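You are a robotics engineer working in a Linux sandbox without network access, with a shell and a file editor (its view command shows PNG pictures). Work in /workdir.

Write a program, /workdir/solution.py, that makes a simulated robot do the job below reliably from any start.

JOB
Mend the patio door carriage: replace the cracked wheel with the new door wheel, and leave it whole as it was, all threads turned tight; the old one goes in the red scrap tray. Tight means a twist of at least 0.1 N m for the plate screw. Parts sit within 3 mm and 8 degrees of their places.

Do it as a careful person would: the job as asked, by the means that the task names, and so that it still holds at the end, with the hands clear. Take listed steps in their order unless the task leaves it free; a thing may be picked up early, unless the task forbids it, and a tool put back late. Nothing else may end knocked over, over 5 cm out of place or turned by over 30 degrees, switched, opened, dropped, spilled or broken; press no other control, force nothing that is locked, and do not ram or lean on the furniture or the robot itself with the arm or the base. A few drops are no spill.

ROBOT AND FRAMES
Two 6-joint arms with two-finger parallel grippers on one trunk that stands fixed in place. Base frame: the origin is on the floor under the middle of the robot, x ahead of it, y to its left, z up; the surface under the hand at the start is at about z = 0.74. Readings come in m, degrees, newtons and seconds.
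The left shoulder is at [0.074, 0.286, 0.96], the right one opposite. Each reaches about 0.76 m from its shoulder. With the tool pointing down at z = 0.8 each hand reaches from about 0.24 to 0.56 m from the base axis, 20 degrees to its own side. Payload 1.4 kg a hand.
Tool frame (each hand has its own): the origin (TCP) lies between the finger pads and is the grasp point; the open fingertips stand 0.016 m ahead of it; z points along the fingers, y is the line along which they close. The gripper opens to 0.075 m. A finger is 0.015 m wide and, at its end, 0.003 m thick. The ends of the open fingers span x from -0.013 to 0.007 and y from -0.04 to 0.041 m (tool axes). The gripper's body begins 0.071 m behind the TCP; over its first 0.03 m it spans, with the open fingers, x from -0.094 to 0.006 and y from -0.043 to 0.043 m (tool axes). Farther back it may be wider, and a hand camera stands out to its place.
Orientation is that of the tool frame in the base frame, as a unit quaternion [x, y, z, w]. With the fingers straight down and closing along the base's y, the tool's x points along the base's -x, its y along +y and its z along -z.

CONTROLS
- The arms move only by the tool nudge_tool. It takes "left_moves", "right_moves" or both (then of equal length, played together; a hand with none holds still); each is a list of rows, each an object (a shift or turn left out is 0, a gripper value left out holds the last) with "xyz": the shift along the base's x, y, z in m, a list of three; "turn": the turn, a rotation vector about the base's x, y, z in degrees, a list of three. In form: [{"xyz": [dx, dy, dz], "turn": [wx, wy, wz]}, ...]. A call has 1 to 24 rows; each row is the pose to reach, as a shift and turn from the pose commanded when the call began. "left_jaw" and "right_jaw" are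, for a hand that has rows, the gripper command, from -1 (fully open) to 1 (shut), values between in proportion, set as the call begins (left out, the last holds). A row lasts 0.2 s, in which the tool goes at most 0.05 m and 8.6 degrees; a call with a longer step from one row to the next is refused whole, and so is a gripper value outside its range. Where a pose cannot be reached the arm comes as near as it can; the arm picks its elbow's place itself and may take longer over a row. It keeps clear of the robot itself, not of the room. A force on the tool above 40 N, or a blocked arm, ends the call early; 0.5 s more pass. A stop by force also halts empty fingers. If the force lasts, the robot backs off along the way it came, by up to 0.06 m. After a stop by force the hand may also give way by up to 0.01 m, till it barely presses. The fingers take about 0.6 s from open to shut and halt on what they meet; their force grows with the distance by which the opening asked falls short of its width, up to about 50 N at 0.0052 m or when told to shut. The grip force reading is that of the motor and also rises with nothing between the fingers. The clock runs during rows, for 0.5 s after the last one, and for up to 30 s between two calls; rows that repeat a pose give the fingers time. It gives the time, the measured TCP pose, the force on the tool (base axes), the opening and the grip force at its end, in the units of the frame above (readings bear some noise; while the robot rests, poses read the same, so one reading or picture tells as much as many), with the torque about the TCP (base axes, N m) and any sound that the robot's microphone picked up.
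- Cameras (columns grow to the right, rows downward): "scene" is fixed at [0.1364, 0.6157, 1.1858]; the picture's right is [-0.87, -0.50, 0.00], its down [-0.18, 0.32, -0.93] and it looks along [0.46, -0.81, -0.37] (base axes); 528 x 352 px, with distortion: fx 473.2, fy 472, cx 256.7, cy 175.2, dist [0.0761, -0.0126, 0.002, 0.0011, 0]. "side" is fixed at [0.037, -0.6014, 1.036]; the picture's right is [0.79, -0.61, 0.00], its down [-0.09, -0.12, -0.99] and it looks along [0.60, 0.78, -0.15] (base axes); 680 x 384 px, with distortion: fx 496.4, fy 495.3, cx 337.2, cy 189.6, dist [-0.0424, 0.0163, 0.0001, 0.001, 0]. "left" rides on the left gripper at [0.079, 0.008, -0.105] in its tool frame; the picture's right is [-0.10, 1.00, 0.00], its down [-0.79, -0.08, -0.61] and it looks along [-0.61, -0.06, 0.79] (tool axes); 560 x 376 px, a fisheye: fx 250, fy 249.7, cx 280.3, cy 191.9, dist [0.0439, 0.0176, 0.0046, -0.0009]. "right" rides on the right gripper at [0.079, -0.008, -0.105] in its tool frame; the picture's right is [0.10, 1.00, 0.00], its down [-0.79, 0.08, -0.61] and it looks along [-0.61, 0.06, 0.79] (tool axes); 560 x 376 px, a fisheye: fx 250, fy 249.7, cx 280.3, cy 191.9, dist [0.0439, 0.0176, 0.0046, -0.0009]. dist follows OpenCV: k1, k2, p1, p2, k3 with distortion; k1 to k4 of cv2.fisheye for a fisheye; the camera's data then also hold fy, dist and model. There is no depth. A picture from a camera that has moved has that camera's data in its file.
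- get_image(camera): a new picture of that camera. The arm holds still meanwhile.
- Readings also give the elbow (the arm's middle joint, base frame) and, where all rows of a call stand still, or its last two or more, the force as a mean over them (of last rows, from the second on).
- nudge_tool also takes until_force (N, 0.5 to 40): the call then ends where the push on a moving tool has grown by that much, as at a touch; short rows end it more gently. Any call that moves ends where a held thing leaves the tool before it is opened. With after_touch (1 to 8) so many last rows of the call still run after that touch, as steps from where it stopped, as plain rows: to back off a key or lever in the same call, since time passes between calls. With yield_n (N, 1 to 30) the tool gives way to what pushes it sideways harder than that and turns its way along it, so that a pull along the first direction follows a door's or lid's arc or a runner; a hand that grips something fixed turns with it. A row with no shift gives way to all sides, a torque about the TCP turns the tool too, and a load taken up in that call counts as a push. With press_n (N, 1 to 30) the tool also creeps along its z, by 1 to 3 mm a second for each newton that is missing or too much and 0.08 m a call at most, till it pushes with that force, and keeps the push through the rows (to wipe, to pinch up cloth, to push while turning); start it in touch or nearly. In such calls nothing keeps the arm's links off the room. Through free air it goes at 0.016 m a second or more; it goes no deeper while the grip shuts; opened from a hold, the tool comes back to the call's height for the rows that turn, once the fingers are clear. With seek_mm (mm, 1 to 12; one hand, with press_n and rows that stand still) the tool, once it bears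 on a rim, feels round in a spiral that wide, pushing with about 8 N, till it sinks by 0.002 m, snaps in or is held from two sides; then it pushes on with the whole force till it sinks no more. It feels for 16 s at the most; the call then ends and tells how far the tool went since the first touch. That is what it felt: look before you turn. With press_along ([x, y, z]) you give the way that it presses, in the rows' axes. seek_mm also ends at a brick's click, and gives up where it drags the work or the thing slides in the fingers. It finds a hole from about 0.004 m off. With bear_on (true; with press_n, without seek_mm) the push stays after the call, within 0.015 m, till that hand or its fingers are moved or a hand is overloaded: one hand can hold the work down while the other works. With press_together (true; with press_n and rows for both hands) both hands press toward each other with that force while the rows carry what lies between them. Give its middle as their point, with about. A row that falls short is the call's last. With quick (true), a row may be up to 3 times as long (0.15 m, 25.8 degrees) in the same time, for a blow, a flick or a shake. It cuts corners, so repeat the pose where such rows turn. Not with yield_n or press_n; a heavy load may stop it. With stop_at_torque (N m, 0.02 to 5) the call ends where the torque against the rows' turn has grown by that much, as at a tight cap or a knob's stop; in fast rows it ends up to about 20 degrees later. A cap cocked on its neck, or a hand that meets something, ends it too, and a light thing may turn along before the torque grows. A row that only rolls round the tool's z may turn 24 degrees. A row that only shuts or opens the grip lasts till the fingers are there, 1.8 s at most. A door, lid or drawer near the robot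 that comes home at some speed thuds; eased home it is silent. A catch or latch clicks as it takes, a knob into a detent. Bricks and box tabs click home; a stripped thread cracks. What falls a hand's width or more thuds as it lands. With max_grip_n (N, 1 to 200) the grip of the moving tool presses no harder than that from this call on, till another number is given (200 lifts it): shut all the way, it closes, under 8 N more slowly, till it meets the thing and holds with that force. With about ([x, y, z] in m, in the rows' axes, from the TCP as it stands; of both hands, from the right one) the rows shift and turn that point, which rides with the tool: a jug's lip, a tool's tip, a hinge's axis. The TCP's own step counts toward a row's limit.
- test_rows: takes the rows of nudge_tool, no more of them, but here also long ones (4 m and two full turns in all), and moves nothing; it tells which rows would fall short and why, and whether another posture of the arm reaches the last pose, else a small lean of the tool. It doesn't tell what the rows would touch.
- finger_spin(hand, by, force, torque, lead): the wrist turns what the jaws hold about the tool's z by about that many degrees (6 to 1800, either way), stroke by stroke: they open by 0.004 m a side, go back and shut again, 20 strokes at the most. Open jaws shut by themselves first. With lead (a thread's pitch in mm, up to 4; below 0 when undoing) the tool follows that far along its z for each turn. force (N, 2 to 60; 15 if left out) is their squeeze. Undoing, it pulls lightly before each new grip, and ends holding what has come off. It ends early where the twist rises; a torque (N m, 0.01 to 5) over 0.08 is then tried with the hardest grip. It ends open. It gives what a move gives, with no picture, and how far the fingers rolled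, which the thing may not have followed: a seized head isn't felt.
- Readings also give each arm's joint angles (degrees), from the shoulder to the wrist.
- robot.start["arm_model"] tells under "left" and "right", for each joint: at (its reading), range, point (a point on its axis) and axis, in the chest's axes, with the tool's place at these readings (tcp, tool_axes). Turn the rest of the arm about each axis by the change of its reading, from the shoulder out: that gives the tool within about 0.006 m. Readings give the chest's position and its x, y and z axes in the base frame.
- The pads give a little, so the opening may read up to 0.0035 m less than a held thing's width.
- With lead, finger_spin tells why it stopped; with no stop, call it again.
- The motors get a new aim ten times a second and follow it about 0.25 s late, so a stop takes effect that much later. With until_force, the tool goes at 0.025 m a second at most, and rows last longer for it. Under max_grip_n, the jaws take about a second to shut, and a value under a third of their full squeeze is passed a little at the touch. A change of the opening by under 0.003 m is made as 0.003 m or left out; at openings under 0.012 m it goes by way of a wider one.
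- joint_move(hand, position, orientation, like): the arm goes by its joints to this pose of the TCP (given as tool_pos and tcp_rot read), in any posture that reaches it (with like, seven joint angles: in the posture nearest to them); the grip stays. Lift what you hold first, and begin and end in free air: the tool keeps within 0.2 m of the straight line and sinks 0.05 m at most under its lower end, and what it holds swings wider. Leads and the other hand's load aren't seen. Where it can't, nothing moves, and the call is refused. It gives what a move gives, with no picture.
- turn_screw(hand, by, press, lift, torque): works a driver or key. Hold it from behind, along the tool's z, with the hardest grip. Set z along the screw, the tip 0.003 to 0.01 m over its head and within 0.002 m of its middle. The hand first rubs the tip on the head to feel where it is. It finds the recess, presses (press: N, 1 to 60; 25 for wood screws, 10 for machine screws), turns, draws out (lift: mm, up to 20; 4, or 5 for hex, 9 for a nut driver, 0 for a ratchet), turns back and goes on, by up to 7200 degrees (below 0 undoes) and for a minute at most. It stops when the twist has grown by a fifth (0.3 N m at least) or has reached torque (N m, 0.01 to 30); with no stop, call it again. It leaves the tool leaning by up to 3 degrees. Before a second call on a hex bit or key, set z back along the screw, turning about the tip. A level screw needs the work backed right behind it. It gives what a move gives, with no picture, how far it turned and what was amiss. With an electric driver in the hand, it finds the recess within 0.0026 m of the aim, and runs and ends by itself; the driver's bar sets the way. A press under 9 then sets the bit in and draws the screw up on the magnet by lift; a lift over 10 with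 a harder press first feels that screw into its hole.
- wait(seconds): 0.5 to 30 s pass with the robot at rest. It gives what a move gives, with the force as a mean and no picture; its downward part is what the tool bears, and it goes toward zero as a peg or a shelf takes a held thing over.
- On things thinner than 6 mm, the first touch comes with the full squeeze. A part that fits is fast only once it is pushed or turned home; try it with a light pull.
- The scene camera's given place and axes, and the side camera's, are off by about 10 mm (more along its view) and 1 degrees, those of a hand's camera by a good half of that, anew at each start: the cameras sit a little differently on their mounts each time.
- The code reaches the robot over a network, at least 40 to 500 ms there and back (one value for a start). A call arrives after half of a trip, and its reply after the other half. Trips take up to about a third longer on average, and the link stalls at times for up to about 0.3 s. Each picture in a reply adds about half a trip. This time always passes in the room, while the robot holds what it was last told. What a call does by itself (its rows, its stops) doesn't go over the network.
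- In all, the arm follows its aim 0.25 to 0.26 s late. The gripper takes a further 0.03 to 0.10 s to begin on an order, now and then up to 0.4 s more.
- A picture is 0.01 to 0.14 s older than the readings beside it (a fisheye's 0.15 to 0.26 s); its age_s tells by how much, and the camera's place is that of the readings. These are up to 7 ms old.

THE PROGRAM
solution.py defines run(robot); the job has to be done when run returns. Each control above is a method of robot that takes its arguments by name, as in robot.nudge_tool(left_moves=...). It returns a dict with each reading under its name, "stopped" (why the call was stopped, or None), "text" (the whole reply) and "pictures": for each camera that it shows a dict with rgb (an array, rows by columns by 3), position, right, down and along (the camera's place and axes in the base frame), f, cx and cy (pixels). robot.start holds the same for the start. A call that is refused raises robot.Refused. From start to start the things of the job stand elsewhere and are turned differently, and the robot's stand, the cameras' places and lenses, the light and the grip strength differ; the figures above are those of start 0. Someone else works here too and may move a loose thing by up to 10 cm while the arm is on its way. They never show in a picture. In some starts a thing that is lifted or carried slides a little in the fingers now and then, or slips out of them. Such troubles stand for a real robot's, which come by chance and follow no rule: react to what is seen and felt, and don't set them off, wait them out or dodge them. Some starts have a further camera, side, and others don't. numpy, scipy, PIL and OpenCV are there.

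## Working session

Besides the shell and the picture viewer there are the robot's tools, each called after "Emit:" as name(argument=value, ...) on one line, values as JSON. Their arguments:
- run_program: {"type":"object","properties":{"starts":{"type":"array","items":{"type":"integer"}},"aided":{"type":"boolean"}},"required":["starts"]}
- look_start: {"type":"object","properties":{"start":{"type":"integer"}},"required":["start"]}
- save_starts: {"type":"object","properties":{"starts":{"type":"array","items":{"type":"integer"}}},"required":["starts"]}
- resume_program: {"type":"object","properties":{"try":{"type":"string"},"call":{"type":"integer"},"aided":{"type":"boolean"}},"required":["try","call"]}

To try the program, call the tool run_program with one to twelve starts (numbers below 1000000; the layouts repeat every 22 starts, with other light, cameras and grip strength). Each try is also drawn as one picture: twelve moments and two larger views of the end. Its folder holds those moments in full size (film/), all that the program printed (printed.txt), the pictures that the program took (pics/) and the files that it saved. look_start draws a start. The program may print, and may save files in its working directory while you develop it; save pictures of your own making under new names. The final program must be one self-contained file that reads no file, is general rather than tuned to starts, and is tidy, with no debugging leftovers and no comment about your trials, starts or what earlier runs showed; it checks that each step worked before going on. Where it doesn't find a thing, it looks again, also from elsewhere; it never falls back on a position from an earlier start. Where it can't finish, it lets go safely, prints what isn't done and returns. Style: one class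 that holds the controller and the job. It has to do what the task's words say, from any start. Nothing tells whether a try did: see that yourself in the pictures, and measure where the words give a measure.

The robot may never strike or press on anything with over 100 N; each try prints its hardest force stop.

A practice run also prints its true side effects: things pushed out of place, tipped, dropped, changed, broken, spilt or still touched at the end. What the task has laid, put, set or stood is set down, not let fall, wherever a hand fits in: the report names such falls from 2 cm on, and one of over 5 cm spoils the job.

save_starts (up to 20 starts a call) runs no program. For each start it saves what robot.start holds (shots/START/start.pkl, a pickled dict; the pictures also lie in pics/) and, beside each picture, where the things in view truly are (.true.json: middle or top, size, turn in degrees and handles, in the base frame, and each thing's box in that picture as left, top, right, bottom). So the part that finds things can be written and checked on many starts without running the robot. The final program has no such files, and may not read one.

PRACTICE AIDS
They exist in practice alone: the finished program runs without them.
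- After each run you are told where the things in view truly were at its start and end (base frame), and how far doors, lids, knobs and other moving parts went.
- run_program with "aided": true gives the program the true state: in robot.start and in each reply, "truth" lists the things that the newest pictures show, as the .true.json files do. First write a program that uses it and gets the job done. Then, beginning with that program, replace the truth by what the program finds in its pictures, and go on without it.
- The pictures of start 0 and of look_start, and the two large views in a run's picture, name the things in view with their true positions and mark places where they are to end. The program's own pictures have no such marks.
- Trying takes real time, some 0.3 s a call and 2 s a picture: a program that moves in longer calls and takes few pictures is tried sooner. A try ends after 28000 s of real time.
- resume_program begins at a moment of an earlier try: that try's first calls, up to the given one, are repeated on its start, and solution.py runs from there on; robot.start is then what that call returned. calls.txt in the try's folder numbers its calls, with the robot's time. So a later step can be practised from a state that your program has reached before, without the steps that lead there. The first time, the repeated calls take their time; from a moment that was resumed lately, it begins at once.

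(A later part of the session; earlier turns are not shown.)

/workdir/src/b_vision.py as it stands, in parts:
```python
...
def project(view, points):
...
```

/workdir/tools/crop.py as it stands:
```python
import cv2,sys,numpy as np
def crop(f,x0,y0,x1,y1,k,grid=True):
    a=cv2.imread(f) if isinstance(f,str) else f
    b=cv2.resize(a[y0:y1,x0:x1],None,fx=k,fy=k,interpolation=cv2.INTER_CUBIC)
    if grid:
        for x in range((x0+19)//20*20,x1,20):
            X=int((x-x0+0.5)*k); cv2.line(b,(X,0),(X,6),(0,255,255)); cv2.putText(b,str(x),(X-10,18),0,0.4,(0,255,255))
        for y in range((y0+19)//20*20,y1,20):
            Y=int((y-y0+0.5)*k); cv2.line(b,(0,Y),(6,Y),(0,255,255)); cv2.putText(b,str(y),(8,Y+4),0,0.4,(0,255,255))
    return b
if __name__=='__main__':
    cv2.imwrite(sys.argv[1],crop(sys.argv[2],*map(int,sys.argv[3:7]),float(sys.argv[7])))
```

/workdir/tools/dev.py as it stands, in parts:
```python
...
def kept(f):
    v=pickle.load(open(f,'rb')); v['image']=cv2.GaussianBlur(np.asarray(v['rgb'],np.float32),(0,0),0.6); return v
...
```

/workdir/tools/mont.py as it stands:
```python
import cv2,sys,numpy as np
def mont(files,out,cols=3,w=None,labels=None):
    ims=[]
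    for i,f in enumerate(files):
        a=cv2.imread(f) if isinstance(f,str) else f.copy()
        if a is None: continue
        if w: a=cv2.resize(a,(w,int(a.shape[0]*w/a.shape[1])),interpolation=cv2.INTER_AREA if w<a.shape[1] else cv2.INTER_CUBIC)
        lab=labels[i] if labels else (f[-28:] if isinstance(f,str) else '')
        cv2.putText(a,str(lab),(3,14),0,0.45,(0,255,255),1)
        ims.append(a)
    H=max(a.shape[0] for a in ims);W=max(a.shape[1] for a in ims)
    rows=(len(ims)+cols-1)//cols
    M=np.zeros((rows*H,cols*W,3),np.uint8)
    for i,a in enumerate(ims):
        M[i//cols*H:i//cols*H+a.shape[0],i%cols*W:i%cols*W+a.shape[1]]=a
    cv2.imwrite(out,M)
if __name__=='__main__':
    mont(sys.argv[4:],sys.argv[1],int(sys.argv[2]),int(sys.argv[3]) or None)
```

Emit:
resume_program(try="runs/017_start0", call=179, aided=true)

```text
start 0: the program ran to its end; ended at 355 s after 21 calls; force stops 0; side effects: none; picture: runs/018_start0/film.png
truly, at the start (base frame, m): door wheel middle [0.6, -0.029, 0.748], turned 132.0 degrees; door wheel middle [0.484, -0.14, 0.764], turned -90.0 degrees; side plate middle [0.49, -0.1, 0.788], turned -90.0 degrees; plate screw middle [0.49, -0.006, 0.782], turned -90.0 degrees; plate screw middle [0.49, -0.194, 0.782], turned -90.0 degrees; cracked wheel middle [0.484, -0.06, 0.764], turned -90.0 degrees; red scrap tray top [0.536, 0.13, 0.744], turned -34.0 degrees; carriage body middle [0.49, -0.1, 0.767], turned -90.0 degrees; scrap tray middle [0.536, 0.13, 0.754], turned -124.0 degrees; electric cross screwdriver middle [0.6, -0.343, 0.899], turned -94.0 degrees; way bar (green end pushed in: it drives in; red: o middle [0.595, -0.343, 0.848], slid to 0.005 (shut -0.005, open 0.005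); electric cross screwdriver shaft middle [0.6, -0.344, 0.795], turned to -0.0 degrees (shut 0.0, open 360.0); tool block middle [0.601, -0.344, 0.775], turned -94.0 degrees
truly, at the end (base frame, m): door wheel middle [0.6, -0.029, 0.748], turned 132.0 degrees; spacer ring middle [0.484, -0.059, 0.775], turned -90.0 degrees; door wheel middle [0.484, -0.139, 0.764], turned -90.0 degrees; spacer ring middle [0.484, -0.139, 0.775], turned -90.0 degrees; side plate middle [0.358, -0.099, 0.749], turned -90.0 degrees; plate screw middle [0.36, -0.004, 0.748], turned 54.0 degrees; plate screw middle [0.36, -0.191, 0.748], turned -34.0 degrees; cracked wheel middle [0.484, -0.059, 0.764], turned -90.0 degrees; red scrap tray top [0.536, 0.13, 0.744], turned -34.0 degrees; carriage body middle [0.49, -0.1, 0.767], turned -90.0 degrees; scrap tray middle [0.536, 0.13, 0.754], turned -124.0 degrees; leaflet middle [0.822, -0.029, 0.873], turned -101.0 degrees; electric cross screwdriver shaft middle [0.6, -0.343, 0.795], turned to 21175.5 degrees (shut 0.0, open 360.0); way bar (green end pushed in: it drives in; red: o middle [0.605, -0.344, 0.849], slid to -0.005 (shut -0.005, open 0.005); tool block middle [0.601, -0.344, 0.775], turned -94.0 degrees; electric cross screwdriver middle [0.599, -0.343, 0.899], turned -94.0 degrees
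truly, parts that move: way bar (green end pushed in: it drives in; red: o slides from -5 (shut) to 5 (open) mm: 5 at the start, -5 to 5 on the way, -5 at the end; electric cross screwdriver shaft turns from 0 (shut) to 360 (open) degrees: -0 at the start, -0 to 21175.5 on the way, 21175.5 at the end
```

```bash
cd /workdir && d=$(ls -d runs/*/ | tail -1); cut -c1-200 $d/log.txt;  python3 tools/mont.py view/a.png 2 680 $(ls $d/pics/*.png | tail -8)
```

```text
   play right 13 [-0.7  0.3  1.3  0.4 -0.1  0.1] [1.7, 0.6, -2.0] 0.0518  
[-0.8211 -2.4127  2.8322 -4.4342  1.6508 -0.4869]
   play right 13 [ 0.2  0.5  2.9  0.4 -0.3 -0. ] [-0.8, -0.4, -1.4] 0.0518  
[-0.7978 -2.1736  2.7046 -4.3655  1.7696 -0.5109]
held plate 0.87 219 [-0.9 -0.1 -1.2  0.   0.  -0.1]
sight right ['carriage'] 0.87 314 [-0.2  0.6 -0.4 -0.1  0.1 -0. ] 1.2
      T side plate [0.492, -0.1, 0.827] -90.0 0 | plate screw [0.493, -0.006, 0.821] 54.0 0 | plate screw [0.493, -0.194, 0.82] -33.0 0
[[ 1.      0.0002 -0.0043  0.4918]
 [-0.0002  1.     -0.0052 -0.0997]
 [ 0.0043  0.0052  1.      0.7797]
 [ 0.      0.      0.      1.    ]]
   play right 21 [-0.9  2.9 -0.3  0.9 -0.4  0. ] [-1.2, 1.0, -2.0] 0.0518  
   play right 5 [-0.3  3.2  2.4  0.8 -0.5 -0. ] [0.2, -0.5, -1.3] 0.0518  
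      T side plate [0.36, -0.097, 0.752] -90.0 1 | plate screw [0.361, -0.002, 0.748] 54.0 0 | plate screw [0.361, -0.19, 0.748] -33.0 0
   play right 2 [-1.5  1.6  0.2  0.3 -0.1  0. ] [-0.6, 0.3, -0.1] 0.0518  
      T side plate [0.358, -0.098, 0.749] -90.0 0 | plate screw [0.36, -0.003, 0.748] 54.0 0 | plate screw [0.36, -0.191, 0.748] -33.0 0
   play right 4 [ 0.   2.9  0.6  0.3 -0.2  0. ] [-0.1, -0.4, 0.8] 0.0748  {'max_grip_n': 200, 'right_jaw': -1.0}
      T side plate [0.358, -0.099, 0.749] -90.0 0 | plate screw [0.36, -0.004, 0.748] 54.0 0 | plate screw [0.36, -0.191, 0.748] -34.0 0
   play right 15 [-3.3 -0.1 -3.4  0.1  0.3  0.1] [0.6, 0.8, 0.5] 0.0748  
      T side plate [0.358, -0.099, 0.749] -90.0 0 | plate screw [0.36, -0.004, 0.748] 54.0 0 | plate screw [0.36, -0.191, 0.748] -34.0 0
[[ 1.     -0.0003 -0.0023  0.3586]
 [ 0.0002  1.     -0.005  -0.0981]
 [ 0.0023  0.005   1.      0.7016]
 [ 0.      0.      0.      1.    ]]
=== checkpoint open call 188 clock 325.7
   play right 17 [-0.2 -1.1  1.3 -0.4  0.1  0.1] [-0.3, -0.4, 0.6] 0.0748  
sight right ['carriage', 'strip'] 0.79 424 [ 0.1 -0.  -0.3 -0.1  0.2 -0. ] 0.9
skip 1
   play right 19 [-1.2 -0.7  3.5 -1.4  0.  -0.9] [0.1, 0.9, 0.5] 0.0748  
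sight right ['carriage', 'strip'] 0.68 386 [ 0.2  1.   1.1 -0.  -0.1 -0.1] 3.0
   play right 24 [ 4.7  2.7 -0.4 -2.7 -2.3 -0.5] [-1.8, -0.5, -1.0] 0.0748  
   play right 1 [ 4.7  2.7 -0.4 -2.6 -2.3 -0.5] [-0.8, -0.7, 0.0] 0.0748  
sight right ['carriage', 'strip'] 0.77 235 [-0.7  0.7 -0.   0.  -0.  -0.1] 1.1
   play right 24 [-10.2  -4.2   3.2   1.3   1.4   0.3] [-0.5, 0.3, -0.1] 0.0748  
   play right 6 [-10.   -5.    4.6   1.4   1.4   0.5] [-0.4, 0.0, -0.3] 0.0748  
sight right ['carriage', 'strip'] 0.59 316 [ 0.2 -0.   1.1 -0.2 -0.2 -0.3] 1.7
skip 5
   play right 18 [ 7.6 -1.5  2.4 -0.6 -0.3  0.3] [-0.3, -0.6, 0.3] 0.0748  
sight right ['carriage', 'strip'] 0.76 139 [-0.2  0.3  0.5 -0.   0.1  0.1] 0.8
{'name': 'door wheel', 'centre': [0.6, -0.029, 0.748], 'size': [0.044, 0.042, 0.016], 'yaw': 132.0, 'tilt': 0, 'foot_top_z': [0.74, 0.756]}
{'name': 'spacer ring', 'centre': [0.484, -0.059, 0.775], 'size': [0.024, 0.023, 0.006], 'yaw': -90.0, 'tilt': 0, 'foot_top_z': [0.772, 0.778]}
{'name': 'door wheel', 'centre': [0.484, -0.139, 0.764], 'size': [0.044, 0.042, 0.016], 'yaw': -90.0, 'tilt': 0, 'foot_top_z': [0.756, 0.772]}
{'name': 'spacer ring', 'centre': [0.484, -0.139, 0.775], 'size': [0.024, 0.023, 0.006], 'yaw': -90.0, 'tilt': 0, 'foot_top_z': [0.772, 0.778]}
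{'name': 'side plate', 'centre': [0.358, -0.099, 0.749], 'size': [0.21, 0.046, 0.018], 'yaw': -90.0, 'tilt': 0, 'foot_top_z': [0.74, 0.758]}
{'name': 'plate screw', 'centre': [0.36, -0.004, 0.748], 'size': [0.011, 0.011, 0.016], 'yaw': 54.0, 'tilt': 0, 'foot_top_z': [0.74, 0.756]}
{'name': 'plate screw', 'centre': [0.36, -0.191, 0.748], 'size': [0.011, 0.011, 0.016], 'yaw': -34.0, 'tilt': 0, 'foot_top_z': [0.74, 0.756]}
{'name': 'cracked wheel', 'centre': [0.484, -0.059, 0.764], 'size': [0.044, 0.042, 0.016], 'yaw': -90.0, 'tilt': 0, 'foot_top_z': [0.756, 0.772]}
{'name': 'red scrap tray', 'top': [0.536, 0.13, 0.744], 'size': [0.084, 0.108], 'yaw': -34.0}
{'name': 'carriage body', 'centre': [0.49, -0.1, 0.767], 'size': [0.21, 0.046, 0.037], 'yaw': -90.0, 'tilt': 0, 'foot_top_z': [0.748, 0.785]}
{'name': 'scrap tray', 'centre': [0.536, 0.13, 0.754], 'size': [0.12, 0.096, 0.028], 'yaw': -124.0, 'tilt': 0, 'foot_top_z': [0.74, 0.768]}
{'name': 'leaflet', 'centre': [0.822, -0.029, 0.873], 'size': [0.42, 0.193, 0.265], 'yaw': -101.0, 'tilt': 0, 'foot_top_z': [0.74, 1.005]}
{'name': 'electric cross screwdriver shaft', 'centre': [0.6, -0.343, 0.795], 'moves': 'turns', 'axis': [-0.01, 0.0, 1.0], 'pivot': [0.601, -0.343, 0.746], 'now': 21175.5, 'shut_open': [0.0, 360.0]}
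{'name': 'way bar (green end pushed in: it drives in; red: o', 'centre': [0.605, -0.344, 0.849], 'moves': 'slides', 'axis': [-1.0, 0.06, -0.01], 'now': -0.005, 'shut_open': [-0.005, 0.005]}
{'name': 'tool block', 'centre': [0.601, -0.344, 0.775], 'size': [0.105, 0.07, 0.07], 'yaw': -94.0, 'tilt': 0, 'foot_top_z': [0.74, 0.81]}
{'name': 'electric cross screwdriver', 'centre': [0.599, -0.343, 0.899], 'size': [0.042, 0.042, 0.134], 'yaw': -94.0, 'tilt': 1, 'foot_top_z': [0.832, 0.966]}
```

View /workdir/view/a.png

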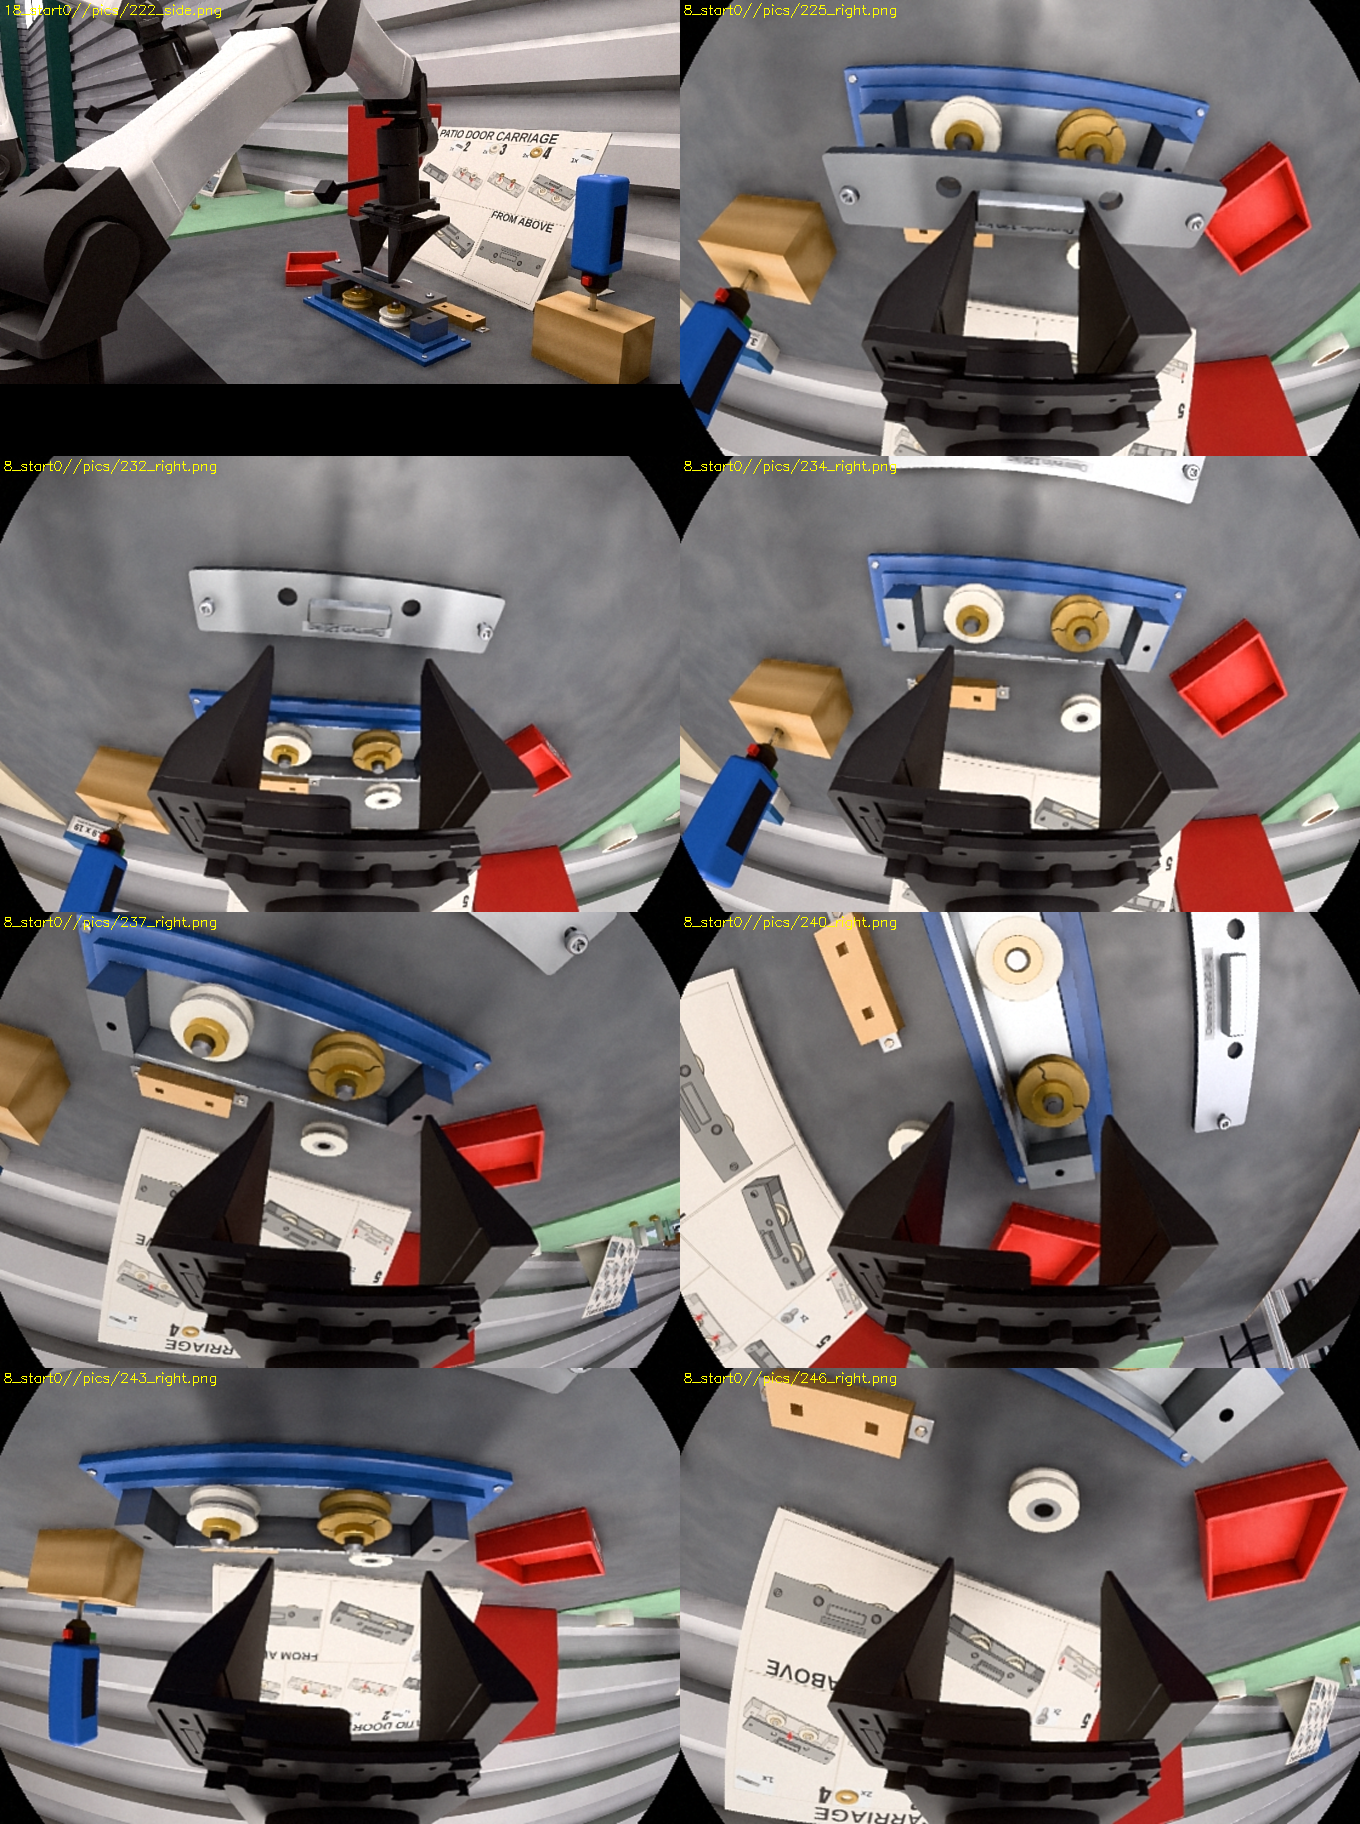

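```bash
cd /workdir && cat > tools/t13.py <<'EOF'
exec(open('/workdir/tools/dev.py').read())
d='runs/018_start0/'
V={n:kept(d+f'v_{n}.pkl') for n in ('o0','o2','o3','o4','o6','plate_down','held')}
def cr(n,P,r,k):
    v=V[n]; u=project(v,np.array([P]))[0].astype(int); return crop(np.ascontiguousarray(v['rgb'][...,::-1]),max(0,u[0]-r),max(0,u[1]-r),max(0,u[0]-r)+2*r,max(0,u[1]-r)+2*r,k)
a=[cr('o2',(.484,-.059,.775),45,5),cr('o2',(.484,-.139,.775),45,5),cr('o3',(.484,-.139,.775),45,5)]
b=[cr('o3',(.484,-.059,.775),45,5),cr('o4',(.484,-.139,.775),45,5),cr('o6',(.6,-.029,.75),45,5)]
c=[cr('o6',(.49,-.006,.779),45,5),cr('o2',(.36,-.004,.75),45,5),cr('plate_down',(.36,-.19,.75),45,5)]
cv2.imwrite('view/a.png',np.vstack([np.hstack(a),np.hstack(b),np.hstack(c)]))
EOF
python3 tools/t13.py
```

```text
(no output)
```

View /workdir/view/a.png

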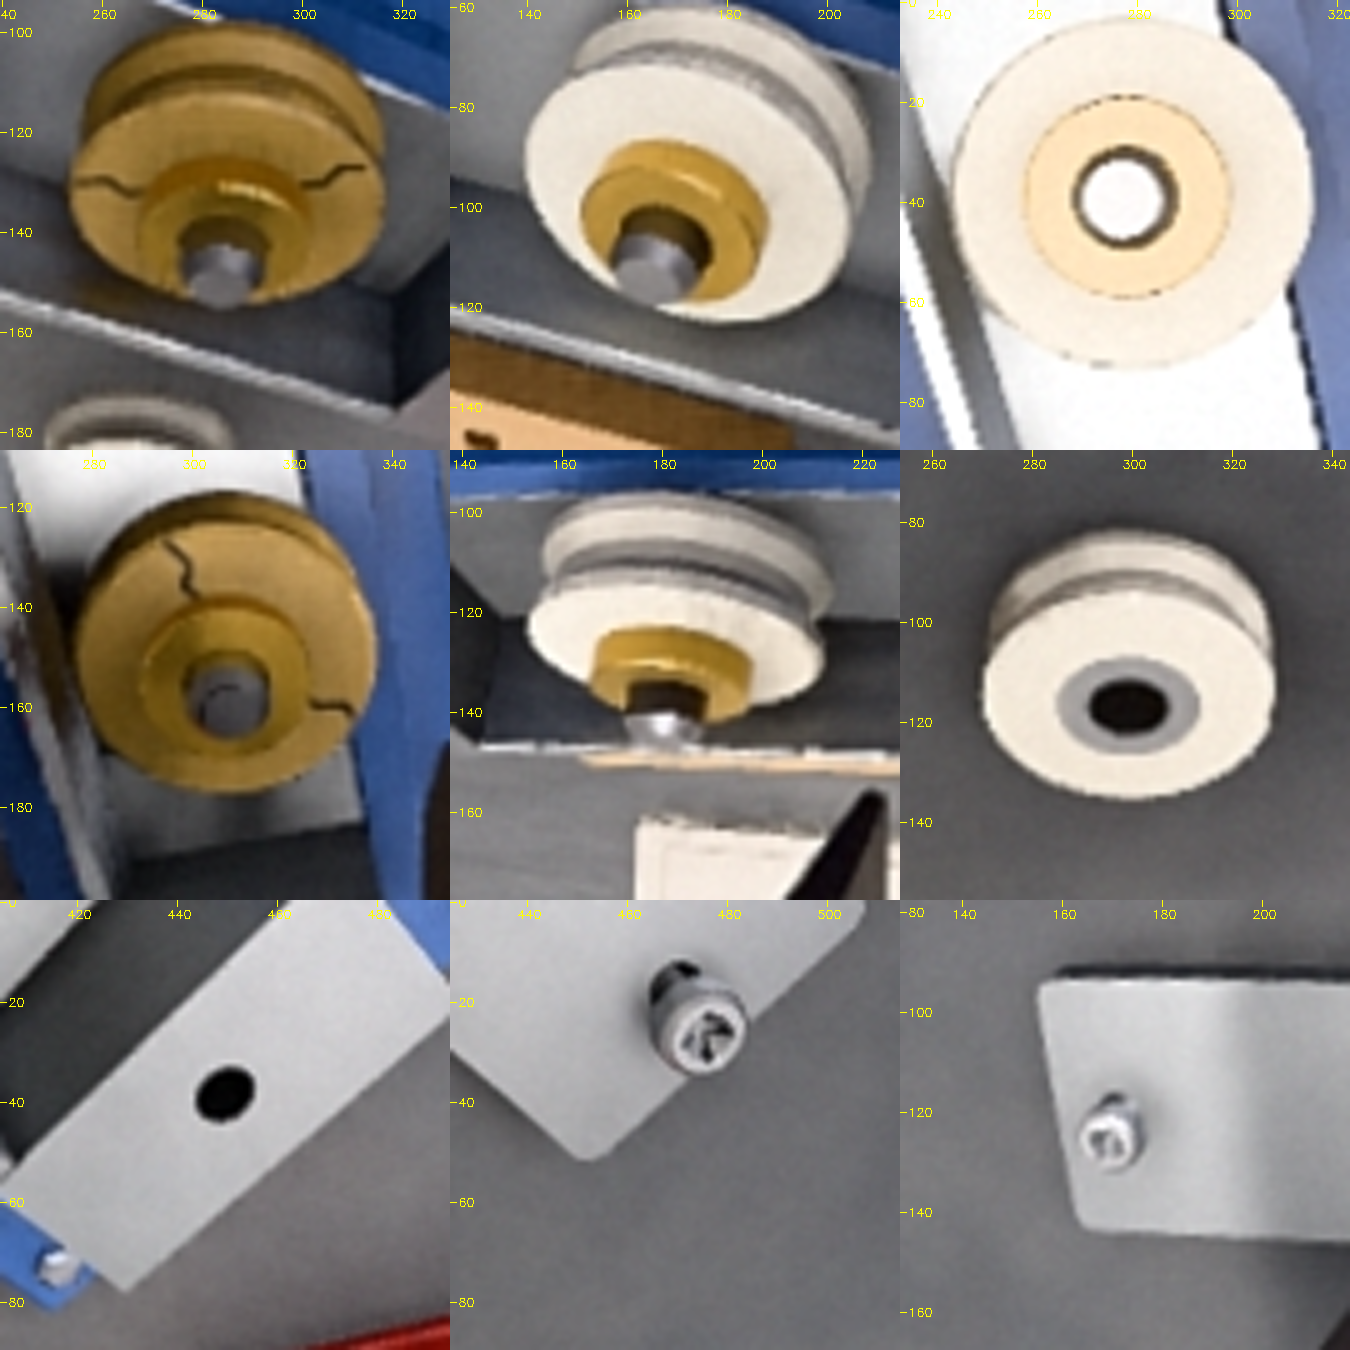

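```bash
cd /workdir; ls; ls src tools exp runs; wc -l src/* tools/* exp/*
```

```text
__pycache__
exp
pics
runs
shots
solution.py
src
start0
tools
view
exp:
e1.py
e2.py
e3.py
e4.py
e5.py
e6.py
e7.py
e8.py
e9.py

runs:
003_start0
004_start0
005_start0
006_start0
007_start8
008_start0
009_start0
010_start0
011_start0
012_start0
013_start0
014_start0
015_start0
016_start0
017_start0
018_start0

src:
a_geom.py
b_vision.py
c_arm.py
d_shapes.py
e_control.py

tools:
base.py
build.sh
crop.py
debug_tail.py
dev.py
mont.py
probe_head.py
summ.py
t1.py
t10.py
t11.py
t12.py
t13.py
t2.py
t3.py
t4.py
t5.py
t6.py
t7.py
t8.py
t9.py
   73 src/a_geom.py
  267 src/b_vision.py
   41 src/c_arm.py
   60 src/d_shapes.py
  268 src/e_control.py
   43 tools/base.py
   11 tools/build.sh
   12 tools/crop.py
   35 tools/debug_tail.py
   69 tools/dev.py
   18 tools/mont.py
   25 tools/probe_head.py
   11 tools/summ.py
   32 tools/t1.py
   21 tools/t10.py
   20 tools/t11.py
   11 tools/t12.py
    9 tools/t13.py
   24 tools/t2.py
   32 tools/t3.py
   11 tools/t4.py
   37 tools/t5.py
   41 tools/t6.py
   53 tools/t7.py
   34 tools/t8.py
   13 tools/t9.py
   22 exp/e1.py
   50 exp/e2.py
   14 exp/e3.py
   28 exp/e4.py
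   19 exp/e5.py
   20 exp/e6.py
   14 exp/e7.py
   42 exp/e8.py
   24 exp/e9.py
 1504 total
```

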